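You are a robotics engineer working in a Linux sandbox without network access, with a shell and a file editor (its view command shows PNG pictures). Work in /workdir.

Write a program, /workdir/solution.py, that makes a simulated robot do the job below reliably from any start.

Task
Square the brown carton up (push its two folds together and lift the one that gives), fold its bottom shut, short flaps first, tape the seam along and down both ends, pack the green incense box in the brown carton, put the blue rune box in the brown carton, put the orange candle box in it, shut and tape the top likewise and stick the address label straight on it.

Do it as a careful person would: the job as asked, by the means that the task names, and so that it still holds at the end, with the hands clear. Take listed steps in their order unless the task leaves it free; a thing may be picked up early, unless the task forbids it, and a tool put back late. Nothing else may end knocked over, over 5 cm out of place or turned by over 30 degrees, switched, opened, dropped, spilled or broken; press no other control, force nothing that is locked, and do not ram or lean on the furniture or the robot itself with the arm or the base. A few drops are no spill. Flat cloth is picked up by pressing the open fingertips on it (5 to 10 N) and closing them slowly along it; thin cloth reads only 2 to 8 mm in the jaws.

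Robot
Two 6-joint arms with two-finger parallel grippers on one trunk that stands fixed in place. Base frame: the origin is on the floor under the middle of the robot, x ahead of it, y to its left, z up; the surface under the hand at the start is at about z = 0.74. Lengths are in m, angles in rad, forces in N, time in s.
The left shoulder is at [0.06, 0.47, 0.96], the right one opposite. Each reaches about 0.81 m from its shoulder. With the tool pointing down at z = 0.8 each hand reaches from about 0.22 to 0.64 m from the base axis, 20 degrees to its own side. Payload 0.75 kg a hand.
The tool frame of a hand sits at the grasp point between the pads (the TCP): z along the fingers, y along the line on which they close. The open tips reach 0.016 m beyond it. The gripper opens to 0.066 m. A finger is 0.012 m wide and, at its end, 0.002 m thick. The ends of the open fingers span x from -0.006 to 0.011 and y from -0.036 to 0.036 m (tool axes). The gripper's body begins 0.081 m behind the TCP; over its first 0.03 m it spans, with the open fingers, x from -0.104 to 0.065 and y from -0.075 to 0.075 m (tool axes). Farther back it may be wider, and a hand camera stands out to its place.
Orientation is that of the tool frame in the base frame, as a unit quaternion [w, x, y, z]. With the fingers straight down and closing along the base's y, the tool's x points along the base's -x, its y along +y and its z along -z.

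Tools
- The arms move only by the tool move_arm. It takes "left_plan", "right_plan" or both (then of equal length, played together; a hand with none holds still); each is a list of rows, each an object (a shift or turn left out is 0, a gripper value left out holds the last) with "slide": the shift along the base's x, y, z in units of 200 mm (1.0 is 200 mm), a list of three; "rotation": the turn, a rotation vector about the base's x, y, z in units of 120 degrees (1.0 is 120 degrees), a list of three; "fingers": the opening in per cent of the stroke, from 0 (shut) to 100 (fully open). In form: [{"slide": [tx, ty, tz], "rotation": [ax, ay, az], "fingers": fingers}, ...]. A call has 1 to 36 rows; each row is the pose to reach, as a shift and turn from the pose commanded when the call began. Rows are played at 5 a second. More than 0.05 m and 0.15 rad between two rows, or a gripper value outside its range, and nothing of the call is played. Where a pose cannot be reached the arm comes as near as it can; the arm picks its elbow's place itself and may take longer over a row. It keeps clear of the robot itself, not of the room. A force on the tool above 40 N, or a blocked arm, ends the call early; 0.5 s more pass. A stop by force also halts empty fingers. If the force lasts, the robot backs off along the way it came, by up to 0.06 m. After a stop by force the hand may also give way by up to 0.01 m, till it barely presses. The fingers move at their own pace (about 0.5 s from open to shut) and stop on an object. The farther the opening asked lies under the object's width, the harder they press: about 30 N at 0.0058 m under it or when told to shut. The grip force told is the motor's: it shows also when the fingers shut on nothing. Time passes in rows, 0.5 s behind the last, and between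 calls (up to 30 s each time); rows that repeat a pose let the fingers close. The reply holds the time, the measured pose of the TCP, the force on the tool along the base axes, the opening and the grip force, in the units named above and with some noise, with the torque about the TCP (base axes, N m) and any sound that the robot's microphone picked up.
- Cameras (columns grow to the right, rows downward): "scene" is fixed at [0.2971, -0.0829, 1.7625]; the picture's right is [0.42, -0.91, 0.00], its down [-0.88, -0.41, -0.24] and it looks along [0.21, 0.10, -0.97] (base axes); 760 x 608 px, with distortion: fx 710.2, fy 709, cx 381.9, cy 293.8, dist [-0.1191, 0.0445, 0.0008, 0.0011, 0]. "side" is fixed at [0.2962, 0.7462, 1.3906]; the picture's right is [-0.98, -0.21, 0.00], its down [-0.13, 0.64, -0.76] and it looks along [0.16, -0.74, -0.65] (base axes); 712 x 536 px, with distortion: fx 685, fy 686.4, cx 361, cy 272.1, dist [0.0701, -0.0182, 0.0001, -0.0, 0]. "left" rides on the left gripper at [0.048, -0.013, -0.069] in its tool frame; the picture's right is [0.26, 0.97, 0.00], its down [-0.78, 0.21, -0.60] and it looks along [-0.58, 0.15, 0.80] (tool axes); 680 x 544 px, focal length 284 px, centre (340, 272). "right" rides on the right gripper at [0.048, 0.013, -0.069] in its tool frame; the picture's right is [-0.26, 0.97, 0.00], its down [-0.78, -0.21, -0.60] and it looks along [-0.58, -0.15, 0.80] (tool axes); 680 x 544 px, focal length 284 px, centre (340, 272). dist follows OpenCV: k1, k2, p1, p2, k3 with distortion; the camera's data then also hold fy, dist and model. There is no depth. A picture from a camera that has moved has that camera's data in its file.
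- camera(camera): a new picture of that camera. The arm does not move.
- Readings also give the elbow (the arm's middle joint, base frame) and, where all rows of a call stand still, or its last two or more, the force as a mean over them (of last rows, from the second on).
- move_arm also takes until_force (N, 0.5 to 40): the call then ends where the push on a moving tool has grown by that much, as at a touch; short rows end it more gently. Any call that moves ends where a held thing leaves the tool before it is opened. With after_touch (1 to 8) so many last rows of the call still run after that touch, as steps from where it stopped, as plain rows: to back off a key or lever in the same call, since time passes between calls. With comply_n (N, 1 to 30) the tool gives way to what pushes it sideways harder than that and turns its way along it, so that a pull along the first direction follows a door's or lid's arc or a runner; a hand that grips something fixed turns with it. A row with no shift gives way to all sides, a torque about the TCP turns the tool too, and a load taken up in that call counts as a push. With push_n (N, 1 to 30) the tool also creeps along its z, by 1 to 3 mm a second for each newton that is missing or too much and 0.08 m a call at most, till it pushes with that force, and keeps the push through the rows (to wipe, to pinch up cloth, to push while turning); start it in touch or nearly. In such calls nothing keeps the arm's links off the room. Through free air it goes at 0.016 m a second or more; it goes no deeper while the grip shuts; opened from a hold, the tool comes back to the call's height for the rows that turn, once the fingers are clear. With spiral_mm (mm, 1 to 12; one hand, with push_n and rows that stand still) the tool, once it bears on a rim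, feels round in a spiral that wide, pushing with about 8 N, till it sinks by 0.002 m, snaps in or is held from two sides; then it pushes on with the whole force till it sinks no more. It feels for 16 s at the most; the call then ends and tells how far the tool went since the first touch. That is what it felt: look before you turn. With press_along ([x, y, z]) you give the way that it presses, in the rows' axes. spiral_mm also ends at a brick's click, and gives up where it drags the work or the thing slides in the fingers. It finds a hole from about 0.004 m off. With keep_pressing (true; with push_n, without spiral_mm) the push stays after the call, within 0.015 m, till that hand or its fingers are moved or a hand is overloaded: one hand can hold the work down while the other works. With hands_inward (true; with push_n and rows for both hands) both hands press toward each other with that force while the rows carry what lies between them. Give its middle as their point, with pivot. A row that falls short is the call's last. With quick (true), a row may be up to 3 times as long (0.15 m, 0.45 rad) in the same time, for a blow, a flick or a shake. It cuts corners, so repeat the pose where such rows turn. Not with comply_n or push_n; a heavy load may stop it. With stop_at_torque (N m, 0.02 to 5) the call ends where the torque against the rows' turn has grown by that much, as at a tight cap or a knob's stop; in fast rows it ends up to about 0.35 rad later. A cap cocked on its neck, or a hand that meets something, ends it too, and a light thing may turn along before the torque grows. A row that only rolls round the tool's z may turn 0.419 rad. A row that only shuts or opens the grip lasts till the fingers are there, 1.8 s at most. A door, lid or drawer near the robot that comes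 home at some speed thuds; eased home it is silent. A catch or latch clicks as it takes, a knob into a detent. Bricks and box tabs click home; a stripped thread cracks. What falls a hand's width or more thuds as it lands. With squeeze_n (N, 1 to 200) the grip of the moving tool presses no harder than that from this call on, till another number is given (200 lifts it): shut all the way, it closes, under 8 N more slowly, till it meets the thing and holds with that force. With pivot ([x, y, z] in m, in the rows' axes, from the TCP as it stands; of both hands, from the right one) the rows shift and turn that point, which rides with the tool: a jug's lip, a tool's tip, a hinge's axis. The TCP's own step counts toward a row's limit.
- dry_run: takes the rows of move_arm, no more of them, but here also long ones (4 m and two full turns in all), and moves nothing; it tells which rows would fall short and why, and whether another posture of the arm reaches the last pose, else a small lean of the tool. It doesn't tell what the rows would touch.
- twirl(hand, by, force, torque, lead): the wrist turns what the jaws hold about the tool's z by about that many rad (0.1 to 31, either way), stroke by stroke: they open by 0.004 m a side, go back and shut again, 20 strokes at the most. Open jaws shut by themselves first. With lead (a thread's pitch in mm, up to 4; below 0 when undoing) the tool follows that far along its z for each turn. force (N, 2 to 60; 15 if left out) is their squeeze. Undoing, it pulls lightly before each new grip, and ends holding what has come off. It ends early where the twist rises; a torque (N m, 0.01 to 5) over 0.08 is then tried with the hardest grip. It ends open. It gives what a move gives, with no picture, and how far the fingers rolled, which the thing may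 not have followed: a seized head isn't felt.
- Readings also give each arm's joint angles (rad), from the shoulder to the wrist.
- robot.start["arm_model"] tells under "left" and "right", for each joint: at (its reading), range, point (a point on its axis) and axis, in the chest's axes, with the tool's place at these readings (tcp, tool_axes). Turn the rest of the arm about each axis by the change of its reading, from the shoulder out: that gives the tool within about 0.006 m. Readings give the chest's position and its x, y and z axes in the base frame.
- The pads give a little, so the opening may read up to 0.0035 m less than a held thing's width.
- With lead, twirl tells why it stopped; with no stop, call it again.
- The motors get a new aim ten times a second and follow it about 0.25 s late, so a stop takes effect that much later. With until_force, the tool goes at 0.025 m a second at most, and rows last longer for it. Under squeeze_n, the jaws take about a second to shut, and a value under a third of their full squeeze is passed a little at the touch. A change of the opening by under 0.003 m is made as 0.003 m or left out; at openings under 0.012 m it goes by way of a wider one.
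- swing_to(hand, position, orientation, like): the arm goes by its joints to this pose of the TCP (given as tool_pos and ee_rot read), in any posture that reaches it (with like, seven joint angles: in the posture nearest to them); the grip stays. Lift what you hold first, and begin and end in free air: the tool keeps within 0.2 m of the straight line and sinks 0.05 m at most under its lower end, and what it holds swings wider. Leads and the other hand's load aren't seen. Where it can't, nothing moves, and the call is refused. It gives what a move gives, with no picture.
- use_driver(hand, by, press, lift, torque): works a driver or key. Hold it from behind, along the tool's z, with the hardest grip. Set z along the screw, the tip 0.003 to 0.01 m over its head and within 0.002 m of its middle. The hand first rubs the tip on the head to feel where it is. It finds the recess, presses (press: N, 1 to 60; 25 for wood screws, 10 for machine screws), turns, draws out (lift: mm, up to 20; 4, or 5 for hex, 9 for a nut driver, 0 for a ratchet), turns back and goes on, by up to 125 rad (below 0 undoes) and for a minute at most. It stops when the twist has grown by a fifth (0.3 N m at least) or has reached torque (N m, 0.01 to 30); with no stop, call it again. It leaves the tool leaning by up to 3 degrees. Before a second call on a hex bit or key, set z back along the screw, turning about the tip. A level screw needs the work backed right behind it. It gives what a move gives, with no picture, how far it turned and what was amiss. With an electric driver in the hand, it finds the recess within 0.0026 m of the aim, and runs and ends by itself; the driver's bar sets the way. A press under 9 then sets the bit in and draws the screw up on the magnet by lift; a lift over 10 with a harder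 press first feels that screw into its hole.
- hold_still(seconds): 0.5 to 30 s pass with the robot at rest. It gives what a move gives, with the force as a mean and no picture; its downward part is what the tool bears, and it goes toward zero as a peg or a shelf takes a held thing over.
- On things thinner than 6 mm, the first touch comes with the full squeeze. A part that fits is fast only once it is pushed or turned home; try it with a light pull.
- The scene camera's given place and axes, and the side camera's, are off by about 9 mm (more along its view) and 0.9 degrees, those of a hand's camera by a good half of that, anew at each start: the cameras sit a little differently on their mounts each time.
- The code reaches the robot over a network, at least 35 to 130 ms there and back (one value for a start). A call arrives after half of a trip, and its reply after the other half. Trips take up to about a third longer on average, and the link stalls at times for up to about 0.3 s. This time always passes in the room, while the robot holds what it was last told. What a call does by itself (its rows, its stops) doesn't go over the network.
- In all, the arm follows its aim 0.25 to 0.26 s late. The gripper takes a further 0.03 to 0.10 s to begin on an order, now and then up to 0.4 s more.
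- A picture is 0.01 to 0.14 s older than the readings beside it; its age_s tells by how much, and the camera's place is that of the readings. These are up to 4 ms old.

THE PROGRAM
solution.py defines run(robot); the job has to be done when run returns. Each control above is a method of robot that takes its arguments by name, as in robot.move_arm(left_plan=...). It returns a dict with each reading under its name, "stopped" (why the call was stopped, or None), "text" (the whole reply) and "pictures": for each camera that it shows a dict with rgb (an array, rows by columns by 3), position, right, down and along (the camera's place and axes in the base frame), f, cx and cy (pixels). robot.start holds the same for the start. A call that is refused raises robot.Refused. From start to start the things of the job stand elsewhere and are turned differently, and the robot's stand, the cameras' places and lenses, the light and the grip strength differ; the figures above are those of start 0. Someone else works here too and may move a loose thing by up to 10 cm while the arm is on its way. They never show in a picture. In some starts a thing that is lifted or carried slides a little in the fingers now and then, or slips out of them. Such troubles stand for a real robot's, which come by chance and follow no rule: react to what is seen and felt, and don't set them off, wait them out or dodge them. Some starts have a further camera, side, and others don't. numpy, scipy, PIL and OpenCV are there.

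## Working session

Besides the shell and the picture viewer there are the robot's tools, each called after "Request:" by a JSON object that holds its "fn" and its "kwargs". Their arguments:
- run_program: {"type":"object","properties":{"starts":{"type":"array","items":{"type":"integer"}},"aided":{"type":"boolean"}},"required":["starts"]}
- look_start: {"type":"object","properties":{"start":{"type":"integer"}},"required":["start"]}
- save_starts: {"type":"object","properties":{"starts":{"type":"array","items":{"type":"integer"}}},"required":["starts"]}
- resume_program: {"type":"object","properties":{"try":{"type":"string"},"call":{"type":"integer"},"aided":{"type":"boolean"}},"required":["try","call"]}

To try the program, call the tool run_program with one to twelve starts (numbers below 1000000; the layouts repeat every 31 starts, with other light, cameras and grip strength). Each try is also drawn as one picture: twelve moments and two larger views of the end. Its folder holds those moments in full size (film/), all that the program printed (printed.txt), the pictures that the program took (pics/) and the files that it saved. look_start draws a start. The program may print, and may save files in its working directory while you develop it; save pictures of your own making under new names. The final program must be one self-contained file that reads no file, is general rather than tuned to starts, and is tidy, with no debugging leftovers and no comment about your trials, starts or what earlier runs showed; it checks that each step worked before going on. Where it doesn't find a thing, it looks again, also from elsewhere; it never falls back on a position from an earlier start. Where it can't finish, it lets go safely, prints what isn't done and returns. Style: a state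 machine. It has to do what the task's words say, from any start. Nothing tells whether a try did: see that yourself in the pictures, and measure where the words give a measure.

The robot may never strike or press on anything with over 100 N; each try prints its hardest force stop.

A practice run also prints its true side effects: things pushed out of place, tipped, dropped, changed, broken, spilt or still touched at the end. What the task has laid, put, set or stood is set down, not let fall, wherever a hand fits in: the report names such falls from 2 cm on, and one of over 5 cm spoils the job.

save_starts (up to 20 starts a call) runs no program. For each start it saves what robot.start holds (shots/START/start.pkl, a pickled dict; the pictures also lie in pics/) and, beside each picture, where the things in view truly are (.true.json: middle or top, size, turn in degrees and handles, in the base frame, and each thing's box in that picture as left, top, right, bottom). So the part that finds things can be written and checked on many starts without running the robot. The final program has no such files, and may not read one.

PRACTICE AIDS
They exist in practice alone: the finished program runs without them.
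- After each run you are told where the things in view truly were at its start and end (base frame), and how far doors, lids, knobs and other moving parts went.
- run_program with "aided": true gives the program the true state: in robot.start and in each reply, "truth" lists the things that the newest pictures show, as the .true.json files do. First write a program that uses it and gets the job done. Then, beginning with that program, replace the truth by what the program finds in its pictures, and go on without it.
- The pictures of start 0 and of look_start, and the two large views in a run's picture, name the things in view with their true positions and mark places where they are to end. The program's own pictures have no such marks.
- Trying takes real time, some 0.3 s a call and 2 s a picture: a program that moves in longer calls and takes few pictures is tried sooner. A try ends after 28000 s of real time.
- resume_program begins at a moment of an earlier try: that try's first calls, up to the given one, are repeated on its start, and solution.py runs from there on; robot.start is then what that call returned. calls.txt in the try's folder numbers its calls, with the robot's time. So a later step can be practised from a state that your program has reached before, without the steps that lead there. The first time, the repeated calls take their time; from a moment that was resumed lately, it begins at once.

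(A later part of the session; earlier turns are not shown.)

```bash
cd /workdir && cat p/j_job.py | head -400
```

```text
# ------------------------------------------------------------------ the job

class State(Enum):
    SURVEY = "find the things"
    LINE_UP = "line the flat carton up"
    SQUARE = "square the carton"
    STAND = "stand the carton up"
    TRUE_UP = "shear the carton till it is true"
    TURN = "turn the carton"
    BEND = "bend the short flaps"
    SHORT_FLAPS = "fold the short flaps"
    LONG_FLAPS = "fold the long flaps"
    CREASE = "press the long flaps in"
    TAKE_GUN = "take the tape gun"
    TAPE = "tape the seam"
    PUT_GUN = "put the tape gun back"
    INSPECT_TAPE = "inspect the tape"
    TIP_OVER = "tip the carton over"
    SPREAD = "spread the top flaps"
    PICK = "pick a box up"
    STOW = "put a box into the carton"
    PEEL = "take the label"
    STICK = "stick the label on"
    INSPECT_LABEL = "inspect the label"
    RECOVER = "let go and look again"
    DONE = "done"


class Job(PackWork):
    """The state machine. Each state acts and looks at the outcome; what is seen decides on the next state."""

    PATIENCE = 15       # visits to any one state

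    def __init__(self, robot):
        super().__init__(robot)
        self.surveyed = self.tape_laid = self.labelled = False
        self.goal = None                # the place that the carton is to be taken to
        self.guises = []                # the carton before and after the step that went wrong
        self.dropped = []               # boxes that have slipped from the fingers
        self.strips = []                # whether each of those on the seam in work has sounded right
        self.tries = 0                  # that are left with the present grip on the tape gun
        self.visits = Counter()

    # -------------------------------------------------------------- transitions

    @property
    def holder(self):
        return next((arm for arm in self.arms if arm.thing), None)

    @property
    def unpacked(self):
        return [box for box in self.boxes if box not in self.carton.contents]

    def unspread(self):
        """Two opposite flaps that are still in the way of packing, if any."""
        pairs = (("far", "near"), ("left", "right"))
        return next((names for names in pairs if max(map(self.carton.flap, names)) > -25), None)

    def off_station(self):
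        """The station if the carton stands too far from it; else None."""
        shift, turn = self.footing.gap(self.station())
        return None if shift < 0.03 and turn < rad(9) else self.station()

    def by_way_of(self, place, state):
        """That state, unless the carton has to be taken to a place first."""
        self.goal = place
        return state if place is None else State.LINE_UP if self.carton.lying else State.TURN

    def due(self):
        """The state that comes next, by what is known of the things."""
        carton, held = self.carton, self.holder and self.holder.thing
        if not self.surveyed:
            return State.SURVEY
        folded = min(carton.flap("near"), carton.flap("far"))
        if self.tape_laid:
            return State.INSPECT_TAPE
        if held is self.gun:
            return State.TAPE if self.tries and not carton.taped and folded >= CREASED else State.PUT_GUN
        if held:
            return State.STICK if held is self.label else State.STOW
        if self.gun_home:
            return State.TAKE_GUN
        if carton.lying and carton.skew < 65:
            return self.by_way_of(self.berth() if carton.skew < 20 else None, State.SQUARE)
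        if carton.lying:
            return State.STAND
        if carton.skew < 87 - 4 * self.visits[State.TRUE_UP] and carton.flap("left") < BENT:
            return State.TRUE_UP
        if carton.bottom_shut and self.unpacked:
            return self.by_way_of(self.off_station(), State.SPREAD if self.unspread() else State.PICK)
        if not carton.taped:
            tucked = min(carton.flap("left"), carton.flap("right"))
            if tucked < max(45, 58 - 4 * self.visits[State.SHORT_FLAPS]):
                loose = tucked < BENT and not carton.bottom_shut
                return self.by_way_of(self.off_station(), State.BEND if loose else State.SHORT_FLAPS)
            if folded < CREASED:
                return self.by_way_of(self.off_station(), State.LONG_FLAPS if folded < BENT else State.CREASE)
            return self.by_way_of(self.taping_place(), State.TAKE_GUN)
        if not carton.bottom_shut:
            return self.by_way_of(self.tipping_place(), State.TIP_OVER)
        if self.label_laid:
            return State.INSPECT_LABEL
        return State.DONE if self.labelled else self.by_way_of(self.labelling_place(), State.PEEL)

    # -------------------------------------------------------------- actions

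    def do(self, state):
        actions = {
            State.SURVEY: self.begin,
            State.LINE_UP: lambda: self.line_up(self.goal),
            State.SQUARE: self.square,
            State.STAND: self.stand,
            State.TRUE_UP: self.stand,
            State.TURN: lambda: self.turn(self.goal),
            State.BEND: self.bend_short_flaps,
            State.SHORT_FLAPS: self.fold_short_flaps,
            State.LONG_FLAPS: self.fold_long_flaps,
            State.CREASE: self.crease_long_flaps,
            State.TAKE_GUN: self.arm_with_gun,
            State.TAPE: self.seal,
            State.PUT_GUN: self.put_gun_back,
            State.INSPECT_TAPE: self.inspect_tape,
            State.TIP_OVER: self.tip_over,
            State.SPREAD: lambda: self.spread(self.unspread()),
            State.PICK: lambda: self.pick(self.unpacked[0]),
            State.STOW: lambda: self.stow(self.holder),
            State.PEEL: self.peel,
            State.STICK: self.stick,
            State.INSPECT_LABEL: self.inspect_label,
            State.RECOVER: self.recover,
        }
        actions[state]()

    def begin(self):
        for arm in self.arms:
            self.resume(arm)
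        self.rest()
        self.survey()
        self.surveyed = True

    def arm_with_gun(self):
        self.tries = 3
        self.take_gun()

    def seal(self):
        """Lay a strip; every other one with less push on the carton, lest the flaps that it stands on give way.

        With the seam out of reach, the gun is to go back for a fresh start.
        """
        self.tries -= 1
        try:
            self.strips.append(self.tape(13 if len(self.strips) % 2 else 22))
        except NoWay:
            self.tries = 0
            raise
        self.tape_laid = True

    def inspect_tape(self):
        """One sound strip will do. Flawed ones mend each other, so less is asked the more there are."""
        covered, down_the_end = self.look_at_tape()
        count, self.tape_laid = len(self.strips), False
        if covered and (down_the_end or count > 4) and (self.strips[-1] or count > 2):
            self.carton.taped, self.strips = True, []

    def inspect_label(self):
        self.labelled, self.label_laid = self.label_is_on(), False

    def recover(self):
        """Let go of what is not being carried, draw back, and look what has become of things."""
        for arm in self.arms:
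            if arm.thing and arm.thing is not self.label and arm.width < 0.005:
                self.dropped += [arm.thing] * (arm.thing in self.boxes)
                arm.carry(None)
            if not arm.thing and (arm.width > 0.001 or self.label_laid):
                self.grip([arm], min(STROKE, arm.width + 0.02))
            self.withdraw(arm)
            self.resume(arm)
        if self.surveyed:
            self.reread(self.guises)
        while self.dropped:
            self.retrieve(self.dropped[0])
            self.dropped.pop(0)

    def wind_up(self):
        """Put back what is still held, take the hands clear and say what is not done."""
        carton = self.carton
        for action in (self.put_gun_back if self.right.thing is self.gun else
                       lambda: self.holder and self.put_down(self.holder), self.rest):
            try:
                action()
            except FAULTS as trouble:
                print(f"Trouble as I wound up: {trouble}")
        done = {"square the carton": carton.skew > 65, "shut and tape its bottom": carton.bottom_shut or carton.taped,
                **{f"pack the {box.name}": box in carton.contents for box in self.boxes},
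                "shut and tape its top": carton.bottom_shut and carton.taped, "stick the label on": self.labelled,
                "put the tape gun back": not self.gun_home}
        undone = [step for step, is_done in done.items() if not is_done]
        print("Not done: " + "; ".join(undone) if undone else "The job is done.")

    def run(self):
        state = self.due()
        while state is not State.DONE and self.visits[state] < self.PATIENCE:
            self.visits[state] += 1
            before = self.carton.guise
            try:
                self.do(state)
                before = self.carton.guise
                state = self.due()
            except FAULTS as trouble:
                print(f"Trouble as I tried to {state.value}: {trouble}")
                if state is not State.RECOVER:
                    self.guises = [self.carton.guise, before]
                state = State.RECOVER
        self.wind_up()


def run(robot):
    Job(robot).run()
```

Request:
{"fn": "run_program", "kwargs": {"starts": [333,334,335,336,337,338,339,340]}}

```text
start 333: the program ran to its end; ended at 1178 s after 652 calls; force stops 0; side effects: none; picture: runs/133_start333/film.png
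truly, at the start (base frame, m): brown carton middle [0.465, -0.015, 0.742], turned -90.0 degrees; green incense box middle [0.412, 0.271, 0.762], turned -91.0 degrees; brown carton inside top [0.42, -0.015, 0.818], turned -90.0 degrees; blue rune box middle [0.568, -0.399, 0.765], turned -172.0 degrees; orange candle box middle [0.605, -0.493, 0.774], turned -161.0 degrees; address label middle [0.547, 0.262, 0.824], turned -94.0 degrees; brown carton back bottom flap middle [0.376, -0.165, 0.751], turned to 0.0 degrees (shut 90.0, open 0.0); brown carton back wall middle [0.465, -0.165, 0.751], turned to 178.0 degrees (shut 90.0, open 0.0); brown carton left bottom flap middle [0.38, 0.02, 0.748], turned to 0.0 degrees (shut 90.0, open 0.0); brown carton front bottom flap middle [0.376, -0.015, 0.742], turned to 0.0 degrees (shut 90.0, open 0.0); brown carton back top flap middle [0.554, -0.165, 0.751], turned to 0.0 degrees (shut 90.0, open 0.0); brown carton left wall middle [0.465, 0.02, 0.748], turned to 2.0 degrees (shut 90.0, open 0.0); brown carton front top flap middle [0.554, -0.015, 0.742], turned to 0.0 degrees (shut 90.0, open 0.0); brown carton left top flap middle [0.55, 0.02, 0.748], turned to 0.0 degrees (shut 90.0, open 0.0); order board middle [0.512, 0.264, 0.744], turned -94.0 degrees
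truly, at the end (base frame, m): brown carton middle [0.559, -0.038, 0.792], turned -56.0 degrees; green incense box middle [0.466, -0.112, 0.76], turned -55.0 degrees; brown carton inside top [0.496, -0.081, 0.748], turned -56.0 degrees; blue rune box middle [0.541, -0.104, 0.763], turned -56.0 degrees; orange candle box middle [0.491, -0.029, 0.772], turned -57.0 degrees; address label middle [0.474, -0.09, 0.845], turned -147.0 degrees; brown carton back wall middle [0.432, -0.125, 0.792], turned to 90.1 degrees (shut 90.0, open 0.0); brown carton back top flap middle [0.464, -0.103, 0.843], turned to 90.0 degrees (shut 90.0, open 0.0); brown carton left top flap middle [0.454, -0.02, 0.839], turned to 89.9 degrees (shut 90.0, open 0.0); brown carton left wall middle [0.432, 0.011, 0.792], turned to 89.9 degrees (shut 90.0, open 0.0); brown carton right top flap middle [0.537, -0.142, 0.839], turned to 89.9 degrees (shut 90.0, open 0.0); brown carton back bottom flap middle [0.464, -0.103, 0.742], turned to 90.0 degrees (shut 90.0, open 0.0); brown carton front top flap middle [0.527, -0.059, 0.843], turned to 90.2 degrees (shut 90.0, open 0.0); order board middle [0.512, 0.264, 0.744], turned -94.0 degrees; brown carton left bottom flap middle [0.454, -0.02, 0.745], turned to 89.7 degrees (shut 90.0, open 0.0); brown carton right wall middle [0.559, -0.173, 0.792], turned to 89.9 degrees (shut 90.0, open 0.0)
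truly, parts that move: brown carton back bottom flap turns from 90 (shut) to 0 (open) degrees: 0 at the start, -0.7 to 90.3 on the way, 90 at the end; brown carton back wall turns from 90 (shut) to 0 (open) degrees: 178 at the start, 70.7 to 178 on the way, 90.1 at the end; brown carton left bottom flap turns from 90 (shut) to 0 (open) degrees: 0 at the start, -22 to 91.9 on the way, 89.7 at the end; brown carton front bottom flap turns from 90 (shut) to 0 (open) degrees: 0 at the start, -1.1 to 90.3 on the way, 90 at the end; brown carton back top flap turns from 90 (shut) to 0 (open) degrees: 0 at the start, -40.6 to 90.3 on the way, 90 at the end; brown carton left wall turns from 90 (shut) to 0 (open) degrees: 2 at the start, 2 to 109.3 on the way, 89.9 at the end; brown carton front top flap turns from 90 (shut) to 0 (open) degrees: 0 at the start, -40.3 to 90.3 on the way, 90.2 at the end; brown carton left top flap turns from 90 (shut) to 0 (open) degrees: 0 at the start, -42.4 to 98.5 on the way, 89.9 at the end
The job is done.

start 334: the program ran to its end; ended at 1547 s after 814 calls; force stops 0; side effects: none; picture: runs/133_start334/film.png
truly, at the start (base frame, m): brown carton middle [0.414, 0.057, 0.742], turned -80.0 degrees; green incense box middle [0.584, 0.325, 0.762], turned 87.0 degrees; brown carton inside top [0.37, 0.049, 0.818], turned -80.0 degrees; blue rune box middle [0.45, -0.325, 0.765], turned -97.0 degrees; orange candle box middle [0.551, -0.314, 0.774], turned -86.0 degrees; address label middle [0.45, 0.34, 0.824], turned 84.0 degrees; label feeder middle [0.424, 0.343, 0.786], turned 84.0 degrees; brown carton left wall middle [0.408, 0.091, 0.748], turned to 2.0 degrees (shut 90.0, open 0.0); brown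 carton left bottom flap middle [0.325, 0.076, 0.748], turned to 0.0 degrees (shut 90.0, open 0.0); brown carton left top flap middle [0.492, 0.106, 0.748], turned to 0.0 degrees (shut 90.0, open 0.0); brown carton front bottom flap middle [0.327, 0.041, 0.742], turned to 0.0 degrees (shut 90.0, open 0.0); order board middle [0.485, 0.336, 0.744], turned 84.0 degrees; brown carton front top flap middle [0.502, 0.072, 0.742], turned to 0.0 degrees (shut 90.0, open 0.0); brown carton back bottom flap middle [0.353, -0.107, 0.751], turned to 0.0 degrees (shut 90.0, open 0.0); brown carton right bottom flap middle [0.363, -0.14, 0.744], turned to -0.0 degrees (shut 90.0, open 0.0); brown carton back wall middle [0.441, -0.091, 0.751], turned to 178.0 degrees (shut 90.0, open 0.0)
truly, at the end (base frame, m): brown carton middle [0.414, 0.057, 0.742], turned -80.0 degrees; green incense box middle [0.584, 0.325, 0.762], turned 87.0 degrees; brown carton inside top [0.37, 0.049, 0.818], turned -80.0 degrees; blue rune box middle [0.45, -0.325, 0.765], turned -97.0 degrees; orange candle box middle [0.551, -0.314, 0.774], turned -86.0 degrees; address label middle [0.45, 0.34, 0.824], turned 84.0 degrees; brown carton back bottom flap middle [0.353, -0.107, 0.751], turned to 0.0 degrees (shut 90.0, open 0.0); brown carton right bottom flap middle [0.363, -0.14, 0.744], turned to -0.0 degrees (shut 90.0, open 0.0); brown carton left bottom flap middle [0.325, 0.076, 0.748], turned to 0.0 degrees (shut 90.0, open 0.0); label feeder middle [0.424, 0.343, 0.786], turned 84.0 degrees; brown carton front bottom flap middle [0.327, 0.041, 0.742], turned to 0.0 degrees (shut 90.0, open 0.0); brown carton left wall middle [0.408, 0.091, 0.748], turned to 2.0 degrees (shut 90.0, open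 0.0); brown carton right wall middle [0.447, -0.126, 0.744], turned to 2.0 degrees (shut 90.0, open 0.0); brown carton back wall middle [0.441, -0.091, 0.751], turned to 178.0 degrees (shut 90.0, open 0.0); order board middle [0.485, 0.336, 0.744], turned 84.0 degrees; brown carton left top flap middle [0.492, 0.106, 0.748], turned to 0.0 degrees (shut 90.0, open 0.0)
truly, parts that move: brown carton left wall turns from 90 (shut) to 0 (open) degrees: 2 at the start, 2 to 2 on the way, 2 at the end; brown carton left bottom flap turns from 90 (shut) to 0 (open) degrees: 0 at the start, 0 to 0 on the way, 0 at the end; brown carton left top flap turns from 90 (shut) to 0 (open) degrees: 0 at the start, 0 to 0 on the way, 0 at the end; brown carton front bottom flap turns from 90 (shut) to 0 (open) degrees: 0 at the start, 0 to 0 on the way, 0 at the end; brown carton front top flap turns from 90 (shut) to 0 (open) degrees: 0 at the start, 0 to 0 on the way, 0 at the end; brown carton back bottom flap turns from 90 (shut) to 0 (open) degrees: 0 at the start, 0 to 0 on the way, 0 at the end; brown carton right bottom flap turns from 90 (shut) to 0 (open) degrees: -0 at the start, -0 to -0 on the way, -0 at the end; brown carton back wall turns from 90 (shut) to 0 (open) degrees: 178 at the start, 178 to 178 on the way, 178 at the end
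Trouble as I tried to find the things: the hands' pictures do not fit together
Trouble as I tried to find the things: the hands' pictures do not fit together
Trouble as I tried to find the things: the hands' pictures do not fit together
Trouble as I tried to find the things: the hands' pictures do not fit together
Trouble as I tried to find the things: the hands' pictures do not fit together
Trouble as I tried to find the things: the hands' pictures do not fit together
Trouble as I tried to find the things: the hands' pictures do not fit together
Trouble as I tried to find the things: the hands' pictures do not fit together
Trouble as I tried to find the things: the hands' pictures do not fit together
Trouble as I tried to find the things: the hands' pictures do not fit together
Trouble as I tried to find the things: the hands' pictures do not fit together
Trouble as I tried to find the things: the hands' pictures do not fit together
Trouble as I tried to find the things: the hands' pictures do not fit together
Trouble as I tried to find the things: the hands' pictures do not fit together
Trouble as I tried to find the things: the hands' pictures do not fit together
Not done: square the carton; shut and tape its bottom; pack the green incense box; pack the blue rune box; pack the orange candle box; shut and tape its top; stick the label on

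start 335: the program ran to its end; ended at 1316 s after 729 calls; force stops 0; side effects: none; picture: runs/133_start335/film.png
truly, at the start (base frame, m): brown carton middle [0.465, 0.035, 0.742], turned -90.0 degrees; green incense box middle [0.365, 0.285, 0.762], turned -87.0 degrees; brown carton inside top [0.42, 0.035, 0.818], turned -90.0 degrees; blue rune box middle [0.455, -0.359, 0.765], turned -117.0 degrees; orange candle box middle [0.554, -0.382, 0.774], turned -106.0 degrees; address label middle [0.5, 0.285, 0.824], turned -90.0 degrees; brown carton left bottom flap middle [0.38, 0.07, 0.748], turned to 0.0 degrees (shut 90.0, open 0.0); brown carton front bottom flap middle [0.376, 0.035, 0.742], turned to 0.0 degrees (shut 90.0, open 0.0); brown carton back bottom flap middle [0.376, -0.115, 0.751], turned to 0.0 degrees (shut 90.0, open 0.0); brown carton left wall middle [0.465, 0.07, 0.748], turned to 2.0 degrees (shut 90.0, open 0.0); order board middle [0.465, 0.285, 0.744], turned -90.0 degrees; label feeder middle [0.526, 0.285, 0.786], turned -90.0 degrees; brown carton back wall middle [0.465, -0.115, 0.751], turned to 178.0 degrees (shut 90.0, open 0.0); brown carton left top flap middle [0.55, 0.07, 0.748], turned to 0.0 degrees (shut 90.0, open 0.0); brown carton front top flap middle [0.554, 0.035, 0.742], turned to 0.0 degrees (shut 90.0, open 0.0); brown carton back top flap middle [0.554, -0.115, 0.751], turned to 0.0 degrees (shut 90.0, open 0.0)
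truly, at the end (base frame, m): brown carton middle [0.539, -0.048, 0.792], turned -57.0 degrees; green incense box middle [0.446, -0.122, 0.76], turned -58.0 degrees; brown carton inside top [0.475, -0.09, 0.748], turned -57.0 degrees; blue rune box middle [0.519, -0.113, 0.763], turned -57.0 degrees; orange candle box middle [0.472, -0.04, 0.772], turned 32.0 degrees; address label middle [0.494, -0.074, 0.845], turned -147.0 degrees; brown carton back wall middle [0.411, -0.132, 0.792], turned to 90.2 degrees (shut 90.0, open 0.0); brown carton back top flap middle [0.443, -0.111, 0.843], turned to 90.0 degrees (shut 90.0, open 0.0); brown carton left top flap middle [0.435, -0.028, 0.839], turned to 89.9 degrees (shut 90.0, open 0.0); brown carton right top flap middle [0.516, -0.152, 0.839], turned to 89.9 degrees (shut 90.0, open 0.0); brown carton left wall middle [0.414, 0.003, 0.792], turned to 89.8 degrees (shut 90.0, open 0.0); order board middle [0.465, 0.285, 0.744], turned -90.0 degrees; brown carton back bottom flap middle [0.443, -0.111, 0.742], turned to 90.0 degrees (shut 90.0, open 0.0); brown carton front top flap middle [0.507, -0.069, 0.843], turned to 90.2 degrees (shut 90.0, open 0.0); label feeder middle [0.526, 0.285, 0.786], turned -90.0 degrees; brown carton left bottom flap middle [0.435, -0.028, 0.745], turned to 89.7 degrees (shut 90.0, open 0.0)
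truly, parts that move: brown carton left bottom flap turns from 90 (shut) to 0 (open) degrees: 0 at the start, -20.3 to 92.3 on the way, 89.7 at the end; brown carton front bottom flap turns from 90 (shut) to 0 (open) degrees: 0 at the start, -0.9 to 90.3 on the way, 90 at the end; brown carton back bottom flap turns from 90 (shut) to 0 (open) degrees: 0 at the start, -1.1 to 90.3 on the way, 90 at the end; brown carton left wall turns from 90 (shut) to 0 (open) degrees: 2 at the start, 2 to 110.2 on the way, 89.8 at the end; brown carton back wall turns from 90 (shut) to 0 (open) degrees: 178 at the start, 69.8 to 178 on the way, 90.2 at the end; brown carton left top flap turns from 90 (shut) to 0 (open) degrees: 0 at the start, -40.8 to 96.7 on the way, 89.9 at the end; brown carton front top flap turns from 90 (shut) to 0 (open) degrees: 0 at the start, -39 to 90.3 on the way, 90.2 at the end; brown carton back top flap turns from 90 (shut) to 0 (open) degrees: 0 at the start, -40.3 to 90.3 on the way, 90 at the end
The job is done.

start 336: the program ran to its end; ended at 1341 s after 709 calls; force stops 0; side effects: none; picture: runs/133_start336/film.png
truly, at the start (base frame, m): brown carton middle [0.434, 0.065, 0.742], turned -82.0 degrees; green incense box middle [0.449, 0.366, 0.762], turned -76.0 degrees; brown carton inside top [0.39, 0.059, 0.818], turned -82.0 degrees; blue rune box middle [0.653, -0.505, 0.765], turned 67.0 degrees; orange candle box middle [0.553, -0.488, 0.774], turned 78.0 degrees; address label middle [0.581, 0.392, 0.824], turned -79.0 degrees; brown carton left bottom flap middle [0.345, 0.088, 0.748], turned to 0.0 degrees (shut 90.0, open 0.0); brown carton left wall middle [0.429, 0.1, 0.748], turned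 to 2.0 degrees (shut 90.0, open 0.0); brown carton front bottom flap middle [0.346, 0.053, 0.742], turned to 0.0 degrees (shut 90.0, open 0.0); brown carton left top flap middle [0.513, 0.112, 0.748], turned to 0.0 degrees (shut 90.0, open 0.0); brown carton front top flap middle [0.522, 0.077, 0.742], turned to 0.0 degrees (shut 90.0, open 0.0); brown carton back bottom flap middle [0.366, -0.095, 0.751], turned to 0.0 degrees (shut 90.0, open 0.0); order board middle [0.547, 0.385, 0.744], turned -79.0 degrees; label feeder middle [0.607, 0.397, 0.786], turned -79.0 degrees; brown carton back wall middle [0.454, -0.083, 0.751], turned to 178.0 degrees (shut 90.0, open 0.0); brown carton back top flap middle [0.542, -0.071, 0.751], turned to 0.0 degrees (shut 90.0, open 0.0)
truly, at the end (base frame, m): brown carton middle [0.542, -0.047, 0.792], turned -56.0 degrees; green incense box middle [0.446, -0.128, 0.76], turned -56.0 degrees; brown carton inside top [0.479, -0.09, 0.748], turned -56.0 degrees; blue rune box middle [0.521, -0.114, 0.763], turned 124.0 degrees; orange candle box middle [0.472, -0.041, 0.772], turned -146.0 degrees; address label middle [0.497, -0.073, 0.845], turned -146.0 degrees; brown carton back top flap middle [0.447, -0.112, 0.843], turned to 89.9 degrees (shut 90.0, open 0.0); brown carton back wall middle [0.415, -0.134, 0.792], turned to 90.1 degrees (shut 90.0, open 0.0); brown carton left top flap middle [0.437, -0.029, 0.839], turned to 89.9 degrees (shut 90.0, open 0.0); brown carton right top flap middle [0.52, -0.151, 0.839], turned to 89.9 degrees (shut 90.0, open 0.0); brown carton left wall middle [0.415, 0.002, 0.792], turned to 89.9 degrees (shut 90.0, open 0.0); brown carton back bottom flap middle [0.447, -0.112, 0.742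], turned to 90.0 degrees (shut 90.0, open 0.0); brown carton front top flap middle [0.51, -0.068, 0.843], turned to 90.2 degrees (shut 90.0, open 0.0); brown carton left bottom flap middle [0.437, -0.029, 0.745], turned to 89.7 degrees (shut 90.0, open 0.0); brown carton right wall middle [0.542, -0.183, 0.792], turned to 89.9 degrees (shut 90.0, open 0.0); red tape gun middle [0.578, -0.34, 0.778], turned 171.0 degrees
truly, parts that move: brown carton left bottom flap turns from 90 (shut) to 0 (open) degrees: 0 at the start, -20.5 to 90 on the way, 89.7 at the end; brown carton left wall turns from 90 (shut) to 0 (open) degrees: 2 at the start, 2 to 111.2 on the way, 89.9 at the end; brown carton front bottom flap turns from 90 (shut) to 0 (open) degrees: 0 at the start, -1.5 to 90.3 on the way, 90 at the end; brown carton left top flap turns from 90 (shut) to 0 (open) degrees: 0 at the start, -41.7 to 93.9 on the way, 89.9 at the end; brown carton front top flap turns from 90 (shut) to 0 (open) degrees: 0 at the start, -38.1 to 90.3 on the way, 90.2 at the end; brown carton back bottom flap turns from 90 (shut) to 0 (open) degrees: 0 at the start, -0.6 to 90.3 on the way, 90 at the end; brown carton back wall turns from 90 (shut) to 0 (open) degrees: 178 at the start, 68.8 to 178 on the way, 90.1 at the end; brown carton back top flap turns from 90 (shut) to 0 (open) degrees: 0 at the start, -40.3 to 90.3 on the way, 89.9 at the end
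Trouble as I tried to pick a box up: the blue rune box is not where it was
The job is done.

start 337: the program ran to its end; ended at 1295 s after 712 calls; force stops 0; side effects: none; picture: runs/133_start337/film.png
truly, at the start (base frame, m): brown carton middle [0.36, 0.048, 0.742], turned -75.0 degrees; green incense box middle [0.441, 0.25, 0.762], turned -10.0 degrees; brown carton inside top [0.317, 0.037, 0.818], turned -75.0 degrees; blue rune box middle [0.425, -0.522, 0.765], turned -20.0 degrees; orange candle box middle [0.437, -0.421, 0.774], turned -9.0 degrees; address label middle [0.471, 0.382, 0.824], turned -13.0 degrees; brown carton left top flap middle [0.434, 0.104, 0.748], turned to 0.0 degrees (shut 90.0, open 0.0); brown carton left wall middle [0.352, 0.082, 0.748], turned to 2.0 degrees (shut 90.0, open 0.0); brown carton front top flap middle [0.446, 0.071, 0.742], turned to 0.0 degrees (shut 90.0, open 0.0); brown carton left bottom flap middle [0.269, 0.061, 0.748], turned to 0.0 degrees (shut 90.0, open 0.0); brown carton front bottom flap middle [0.274, 0.026, 0.742], turned to 0.0 degrees (shut 90.0, open 0.0); order board middle [0.463, 0.348, 0.744], turned -13.0 degrees; brown carton back bottom flap middle [0.312, -0.119, 0.751], turned to 0.0 degrees (shut 90.0, open 0.0); label feeder middle [0.476, 0.408, 0.786], turned -13.0 degrees; brown carton back wall middle [0.398, -0.097, 0.751], turned to 178.0 degrees (shut 90.0, open 0.0); brown carton back top flap middle [0.484, -0.074, 0.751], turned to 0.0 degrees (shut 90.0, open 0.0)
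truly, at the end (base frame, m): brown carton middle [0.537, -0.044, 0.792], turned -56.0 degrees; green incense box middle [0.442, -0.121, 0.76], turned -59.0 degrees; brown carton inside top [0.473, -0.087, 0.748], turned -56.0 degrees; blue rune box middle [0.517, -0.111, 0.763], turned 124.0 degrees; orange candle box middle [0.465, -0.034, 0.772], turned 33.0 degrees; address label middle [0.454, -0.096, 0.846], turned -146.0 degrees; brown carton back wall middle [0.41, -0.13, 0.792], turned to 90.1 degrees (shut 90.0, open 0.0); brown carton back top flap middle [0.441, -0.109, 0.843], turned to 90.1 degrees (shut 90.0, open 0.0); brown carton left top flap middle [0.432, -0.026, 0.839], turned to 89.8 degrees (shut 90.0, open 0.0); brown carton right top flap middle [0.515, -0.148, 0.839], turned to 89.8 degrees (shut 90.0, open 0.0); brown carton left wall middle [0.411, 0.006, 0.792], turned to 89.9 degrees (shut 90.0, open 0.0); brown carton back bottom flap middle [0.441, -0.109, 0.742], turned to 90.0 degrees (shut 90.0, open 0.0); brown carton front top flap middle [0.505, -0.065, 0.843], turned to 90.1 degrees (shut 90.0, open 0.0); order board middle [0.463, 0.348, 0.744], turned -13.0 degrees; label feeder middle [0.477, 0.407, 0.786], turned -13.0 degrees; brown carton left bottom flap middle [0.432, -0.026, 0.745], turned to 89.7 degrees (shut 90.0, open 0.0)
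truly, parts that move: brown carton left top flap turns from 90 (shut) to 0 (open) degrees: 0 at the start, -41.7 to 94.8 on the way, 89.8 at the end; brown carton left wall turns from 90 (shut) to 0 (open) degrees: 2 at the start, 2 to 109 on the way, 89.9 at the end; brown carton front top flap turns from 90 (shut) to 0 (open) degrees: 0 at the start, -38.5 to 90.3 on the way, 90.1 at the end; brown carton left bottom flap turns from 90 (shut) to 0 (open) degrees: 0 at the start, -21.7 to 92.4 on the way, 89.7 at the end; brown carton front bottom flap turns from 90 (shut) to 0 (open) degrees: 0 at the start, 0 to 90.3 on the way, 90 at the end; brown carton back bottom flap turns from 90 (shut) to 0 (open) degrees: 0 at the start, -0.5 to 90.3 on the way, 90 at the end; brown carton back wall turns from 90 (shut) to 0 (open) degrees: 178 at the start, 71 to 178 on the way, 90.1 at the end; brown carton back top flap turns from 90 (shut) to 0 (open) degrees: 0 at the start, -40.8 to 90.3 on the way, 90.1 at the end
The job is done.

start 338: the program ran to its end; ended at 1530 s after 813 calls; force stops 0; side effects: none; picture: runs/133_start338/film.png
truly, at the start (base frame, m): brown carton middle [0.331, 0.042, 0.742], turned -6.0 degrees; green incense box middle [0.309, 0.33, 0.762], turned -88.0 degrees; brown carton inside top [0.326, -0.002, 0.818], turned -6.0 degrees; blue rune box middle [0.309, -0.597, 0.765], turned -5.0 degrees; orange candle box middle [0.294, -0.497, 0.774], turned 6.0 degrees; address label middle [0.444, 0.329, 0.824], turned -91.0 degrees; brown carton left top flap middle [0.306, 0.13, 0.748], turned to 0.0 degrees (shut 90.0, open 0.0); brown carton left wall middle [0.296, 0.046, 0.748], turned to 2.0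 degrees (shut 90.0, open 0.0); brown carton front top flap middle [0.341, 0.13, 0.742], turned to 0.0 degrees (shut 90.0, open 0.0); brown carton left bottom flap middle [0.287, -0.039, 0.748], turned to 0.0 degrees (shut 90.0, open 0.0); brown carton back top flap middle [0.49, 0.114, 0.751], turned to 0.0 degrees (shut 90.0, open 0.0); brown carton back wall middle [0.48, 0.025, 0.751], turned to 178.0 degrees (shut 90.0, open 0.0); brown carton front bottom flap middle [0.321, -0.046, 0.742], turned to 0.0 degrees (shut 90.0, open 0.0); brown carton back bottom flap middle [0.47, -0.063, 0.751], turned to 0.0 degrees (shut 90.0, open 0.0); label feeder middle [0.47, 0.328, 0.786], turned -91.0 degrees; order board middle [0.409, 0.329, 0.744], turned -91.0 degrees
truly, at the end (base frame, m): brown carton middle [0.538, -0.043, 0.792], turned -56.0 degrees; green incense box middle [0.44, -0.116, 0.76], turned 121.0 degrees; brown carton inside top [0.474, -0.086, 0.748], turned -56.0 degrees; blue rune box middle [0.515, -0.109, 0.763], turned 124.0 degrees; orange candle box middle [0.465, -0.034, 0.772], turned -147.0 degrees; address label middle [0.49, -0.066, 0.845], turned -147.0 degrees; brown carton back wall middle [0.411, -0.129, 0.792], turned to 90.1 degrees (shut 90.0, open 0.0); brown carton back top flap middle [0.442, -0.107, 0.843], turned to 89.9 degrees (shut 90.0, open 0.0); order board middle [0.409, 0.329, 0.744], turned -91.0 degrees; brown carton left top flap middle [0.433, -0.025, 0.839], turned to 89.9 degrees (shut 90.0, open 0.0); label feeder middle [0.47, 0.328, 0.786], turned -91.0 degrees; brown carton left wall middle [0.412, 0.007, 0.792], turned to 89.9 degrees (shut 90.0, open 0.0); brown carton right top flap middle [0.516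, -0.147, 0.839], turned to 89.9 degrees (shut 90.0, open 0.0); brown carton back bottom flap middle [0.442, -0.107, 0.742], turned to 90.0 degrees (shut 90.0, open 0.0); brown carton front top flap middle [0.506, -0.064, 0.843], turned to 90.2 degrees (shut 90.0, open 0.0); red tape gun middle [0.435, -0.468, 0.778], turned 98.0 degrees
truly, parts that move: brown carton left top flap turns from 90 (shut) to 0 (open) degrees: 0 at the start, -42.4 to 95.9 on the way, 89.9 at the end; brown carton left wall turns from 90 (shut) to 0 (open) degrees: 2 at the start, 2 to 108.5 on the way, 89.9 at the end; brown carton front top flap turns from 90 (shut) to 0 (open) degrees: 0 at the start, -39.4 to 90.3 on the way, 90.2 at the end; brown carton left bottom flap turns from 90 (shut) to 0 (open) degrees: 0 at the start, -22.6 to 91.2 on the way, 89.7 at the end; brown carton back top flap turns from 90 (shut) to 0 (open) degrees: 0 at the start, -40 to 90.3 on the way, 89.9 at the end; brown carton back wall turns from 90 (shut) to 0 (open) degrees: 178 at the start, 71.5 to 178 on the way, 90.1 at the end; brown carton front bottom flap turns from 90 (shut) to 0 (open) degrees: 0 at the start, -0.3 to 90.3 on the way, 90 at the end; brown carton back bottom flap turns from 90 (shut) to 0 (open) degrees: 0 at the start, 0 to 90.3 on the way, 90 at the end
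Trouble as I tried to take the label: the label feeder is not where it was
Trouble as I tried to take the label: the label feeder is not where it was
The job is done.

start 339: the program ran to its end; ended at 1278 s after 724 calls; force stops 0; side effects: none; picture: runs/133_start339/film.png
truly, at the start (base frame, m): brown carton middle [0.412, 0.091, 0.742], turned -95.0 degrees; green incense box middle [0.365, 0.335, 0.762], turned -87.0 degrees; brown carton inside top [0.367, 0.095, 0.818], turned -95.0 degrees; blue rune box middle [0.394, -0.486, 0.765], turned -19.0 degrees; orange candle box middle [0.404, -0.385, 0.774], turned -8.0 degrees; address label middle [0.5, 0.335, 0.824], turned -90.0 degrees; label feeder middle [0.526, 0.335, 0.786], turned -90.0 degrees; order board middle [0.465, 0.335, 0.744], turned -90.0 degrees; brown carton left wall middle [0.415, 0.126, 0.748], turned to 2.0 degrees (shut 90.0, open 0.0); brown carton left bottom flap middle [0.33, 0.133, 0.748], turned to 0.0 degrees (shut 90.0, open 0.0); brown carton back bottom flap middle [0.311, -0.051, 0.751], turned to 0.0 degrees (shut 90.0, open 0.0); brown carton left top flap middle [0.499, 0.119, 0.748], turned to 0.0 degrees (shut 90.0, open 0.0); brown carton front bottom flap middle [0.323, 0.098, 0.742], turned to 0.0 degrees (shut 90.0, open 0.0); brown carton back wall middle [0.4, -0.058, 0.751], turned to 178.0 degrees (shut 90.0, open 0.0); brown carton front top flap middle [0.5, 0.084, 0.742], turned to 0.0 degrees (shut 90.0, open 0.0); brown carton back top flap middle [0.488, -0.065, 0.751], turned to 0.0 degrees (shut 90.0, open 0.0)
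truly, at the end (base frame, m): brown carton middle [0.545, -0.024, 0.792], turned -55.0 degrees; green incense box middle [0.454, -0.104, 0.76], turned -55.0 degrees; blue rune box middle [0.523, -0.091, 0.763], turned 125.0 degrees; orange candle box middle [0.478, -0.019, 0.772], turned 124.0 degrees; address label middle [0.5, -0.049, 0.845], turned -145.0 degrees; brown carton back wall middle [0.419, -0.112, 0.792], turned to 90.2 degrees (shut 90.0, open 0.0); brown carton back top flap middle [0.45, -0.09, 0.843], turned to 89.9 degrees (shut 90.0, open 0.0); brown carton left top flap middle [0.44, -0.007, 0.839], turned to 89.9 degrees (shut 90.0, open 0.0); brown carton left wall middle [0.418, 0.024, 0.792], turned to 89.8 degrees (shut 90.0, open 0.0); brown carton right top flap middle [0.524, -0.129, 0.839], turned to 89.9 degrees (shut 90.0, open 0.0); order board middle [0.465, 0.335, 0.744], turned -90.0 degrees; brown carton back bottom flap middle [0.45, -0.09, 0.742], turned to 90.0 degrees (shut 90.0, open 0.0); brown carton front top flap middle [0.514, -0.046, 0.843], turned to 90.2 degrees (shut 90.0, open 0.0); label feeder middle [0.526, 0.335, 0.786], turned -90.0 degrees; brown carton right wall middle [0.545, -0.16, 0.792], turned to 89.8 degrees (shut 90.0, open 0.0); brown carton left bottom flap middle [0.44, -0.007, 0.745], turned to 89.7 degrees (shut 90.0, open 0.0)
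truly, parts that move: brown carton left wall turns from 90 (shut) to 0 (open) degrees: 2 at the start, 2 to 108.2 on the way, 89.8 at the end; brown carton left bottom flap turns from 90 (shut) to 0 (open) degrees: 0 at the start, -21.9 to 90 on the way, 89.7 at the end; brown carton back bottom flap turns from 90 (shut) to 0 (open) degrees: 0 at the start, -0.8 to 90.3 on the way, 90 at the end; brown carton left top flap turns from 90 (shut) to 0 (open) degrees: 0 at the start, -40.7 to 95.1 on the way, 89.9 at the end; brown carton front bottom flap turns from 90 (shut) to 0 (open) degrees: 0 at the start, 0 to 90.3 on the way, 90 at the end; brown carton back wall turns from 90 (shut) to 0 (open) degrees: 178 at the start, 71.8 to 178 on the way, 90.2 at the end; brown carton front top flap turns from 90 (shut) to 0 (open) degrees: 0 at the start, -35.3 to 90.3 on the way, 90.2 at the end; brown carton back top flap turns from 90 (shut) to 0 (open) degrees: 0 at the start, -40.2 to 90.3 on the way, 89.9 at the end
The job is done.

start 340: the program ran to its end; ended at 1302 s after 703 calls; force stops 0; side effects: none; picture: runs/133_start340/film.png
truly, at the start (base frame, m): green incense box middle [0.416, 0.453, 0.762], turned -174.0 degrees; brown carton inside top [0.42, 0.085, 0.818], turned -90.0 degrees; blue rune box middle [0.686, -0.469, 0.765], turned 99.0 degrees; orange candle box middle [0.593, -0.508, 0.774], turned 110.0 degrees; address label middle [0.423, 0.318, 0.824], turned -177.0 degrees; brown carton back bottom flap middle [0.376, -0.065, 0.751], turned to 0.0 degrees (shut 90.0, open 0.0); brown carton left bottom flap middle [0.38, 0.12, 0.748], turned to 0.0 degrees (shut 90.0, open 0.0); brown carton front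 bottom flap middle [0.376, 0.085, 0.742], turned to 0.0 degrees (shut 90.0, open 0.0); brown carton back wall middle [0.465, -0.065, 0.751], turned to 178.0 degrees (shut 90.0, open 0.0); label feeder middle [0.424, 0.292, 0.786], turned -177.0 degrees; brown carton left wall middle [0.465, 0.12, 0.748], turned to 2.0 degrees (shut 90.0, open 0.0); brown carton back top flap middle [0.554, -0.065, 0.751], turned to 0.0 degrees (shut 90.0, open 0.0); red tape gun middle [0.538, -0.372, 0.778], turned -156.0 degrees; brown carton left top flap middle [0.55, 0.12, 0.748], turned to 0.0 degrees (shut 90.0, open 0.0); order board middle [0.421, 0.353, 0.744], turned -177.0 degrees; brown carton front top flap middle [0.554, 0.085, 0.742], turned to 0.0 degrees (shut 90.0, open 0.0)
truly, at the end (base frame, m): brown carton middle [0.539, -0.046, 0.792], turned -57.0 degrees; green incense box middle [0.434, -0.108, 0.76], turned 123.0 degrees; brown carton inside top [0.475, -0.089, 0.748], turned -57.0 degrees; blue rune box middle [0.515, -0.112, 0.763], turned 123.0 degrees; address label middle [0.493, -0.075, 0.845], turned -147.0 degrees; brown carton back wall middle [0.411, -0.131, 0.792], turned to 90.1 degrees (shut 90.0, open 0.0); brown carton back top flap middle [0.443, -0.11, 0.843], turned to 89.9 degrees (shut 90.0, open 0.0); label feeder middle [0.424, 0.292, 0.786], turned -177.0 degrees; brown carton left top flap middle [0.434, -0.027, 0.839], turned to 89.9 degrees (shut 90.0, open 0.0); order board middle [0.421, 0.353, 0.744], turned -177.0 degrees; brown carton right top flap middle [0.515, -0.15, 0.839], turned to 89.9 degrees (shut 90.0, open 0.0); brown carton left wall middle [0.413, 0.004, 0.792], turned to 89.9 degrees (shut 90.0, open 0.0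); brown carton back bottom flap middle [0.443, -0.11, 0.742], turned to 90.0 degrees (shut 90.0, open 0.0); brown carton front top flap middle [0.507, -0.067, 0.843], turned to 90.2 degrees (shut 90.0, open 0.0); brown carton left bottom flap middle [0.434, -0.027, 0.745], turned to 89.7 degrees (shut 90.0, open 0.0); brown carton right wall middle [0.536, -0.182, 0.792], turned to 89.9 degrees (shut 90.0, open 0.0)
truly, parts that move: brown carton back bottom flap turns from 90 (shut) to 0 (open) degrees: 0 at the start, 0 to 90.3 on the way, 90 at the end; brown carton left bottom flap turns from 90 (shut) to 0 (open) degrees: 0 at the start, -21.4 to 91 on the way, 89.7 at the end; brown carton front bottom flap turns from 90 (shut) to 0 (open) degrees: 0 at the start, -0.7 to 90.3 on the way, 90 at the end; brown carton back wall turns from 90 (shut) to 0 (open) degrees: 178 at the start, 70.4 to 178 on the way, 90.1 at the end; brown carton left wall turns from 90 (shut) to 0 (open) degrees: 2 at the start, 2 to 109.6 on the way, 89.9 at the end; brown carton back top flap turns from 90 (shut) to 0 (open) degrees: 0 at the start, -41.2 to 90.3 on the way, 89.9 at the end; brown carton left top flap turns from 90 (shut) to 0 (open) degrees: 0 at the start, -41.6 to 97 on the way, 89.9 at the end; brown carton front top flap turns from 90 (shut) to 0 (open) degrees: 0 at the start, -38.7 to 90.2 on the way, 90.2 at the end
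The job is done.
```

View /workdir/runs/133_start334/film.png

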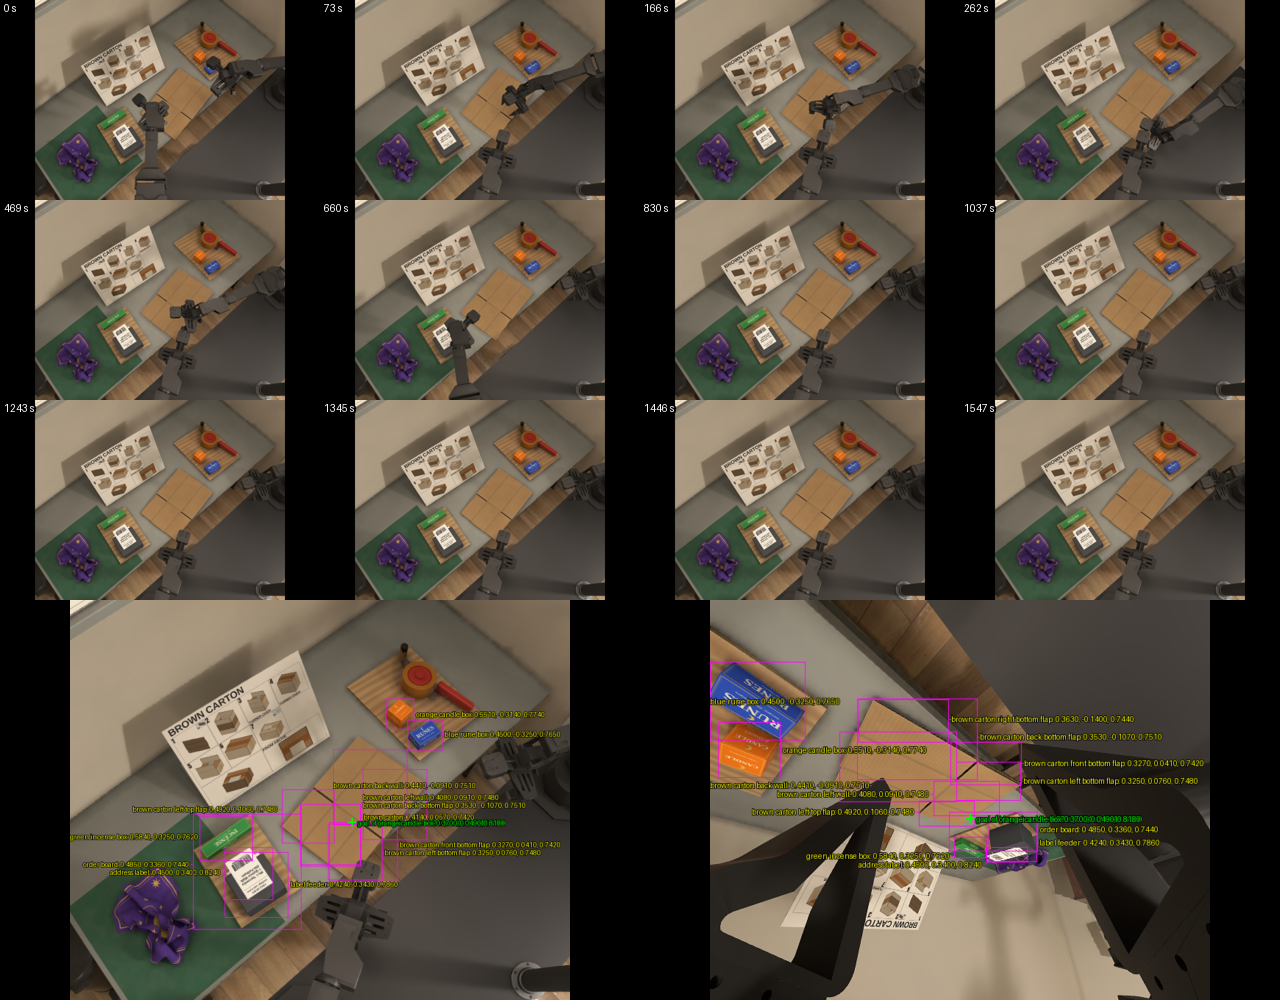

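```bash
cd /workdir && grep -n "do not fit together\|is not where it was" p/*.py; ls runs/133_start334/pics | head -60; head -70 runs/133_start334/calls.txt
```

```text
p/f_cell.py:185:            raise Trouble(f"the {thing.name} is not where it was")
p/f_cell.py:205:            raise Trouble(f"the {thing.name} is not where it was")
p/f_cell.py:258:            raise Trouble("the hands' pictures do not fit together")
000_left.json
000_left.png
000_right.json
000_right.png
000_scene.json
000_scene.png
000_side.json
000_side.png
006_scene.json
006_scene.png
009_left.json
009_left.png
011_left.json
011_left.png
014_left.json
014_left.png
016_left.json
016_left.png
019_left.json
019_left.png
021_left.json
021_left.png
024_left.json
024_left.png
027_left.json
027_left.png
029_left.json
029_left.png
032_left.json
032_left.png
034_left.json
034_left.png
038_right.json
038_right.png
040_right.json
040_right.png
043_right.json
043_right.png
045_right.json
045_right.png
048_right.json
048_right.png
050_right.json
050_right.png
053_right.json
053_right.png
055_right.json
055_right.png
058_right.json
058_right.png
060_right.json
060_right.png
062_right.json
062_right.png
065_scene.json
065_scene.png
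074_scene.json
074_scene.png
076_left.json
076_left.png
1 1.0 s swing_to
2 1.8 s swing_to
3 4.7 s move_arm
4 8.5 s move_arm
5 8.5 s camera
6 14.4 s move_arm
7 14.4 s camera
8 17.7 s move_arm
9 17.7 s camera
10 20.6 s move_arm
11 20.6 s camera
12 22.2 s move_arm
13 22.3 s camera
14 25.8 s move_arm
15 25.9 s camera
16 30.1 s move_arm
17 30.1 s camera
18 34.4 s move_arm
19 34.4 s camera
20 40.4 s move_arm
21 40.5 s camera
22 42.9 s move_arm
23 42.9 s camera
24 47.2 s move_arm
25 47.2 s camera
26 48.9 s move_arm
27 48.9 s camera
28 52.3 s move_arm
29 54.9 s move_arm
30 54.9 s camera
31 56.4 s move_arm
32 56.4 s camera
33 57.6 s move_arm
34 57.7 s camera
35 60.9 s move_arm
36 61.0 s camera
37 64.6 s move_arm
38 64.7 s camera
39 67.7 s move_arm
40 67.8 s camera
41 73.1 s move_arm
42 73.1 s camera
43 75.0 s move_arm
44 75.0 s camera
45 79.2 s move_arm
46 79.3 s camera
47 80.7 s move_arm
48 80.7 s camera
49 82.6 s move_arm
50 82.6 s camera
51 86.7 s move_arm
52 86.8 s camera
53 105.6 s move_arm
54 108.0 s move_arm
55 108.9 s move_arm
56 111.3 s move_arm
57 112.5 s move_arm
58 113.6 s move_arm
59 113.7 s camera
60 119.5 s move_arm
61 119.6 s camera
62 122.9 s move_arm
63 122.9 s camera
64 125.6 s move_arm
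65 125.6 s camera
66 127.2 s move_arm
67 127.3 s camera
68 130.7 s move_arm
69 130.7 s camera
70 135.1 s move_arm
```

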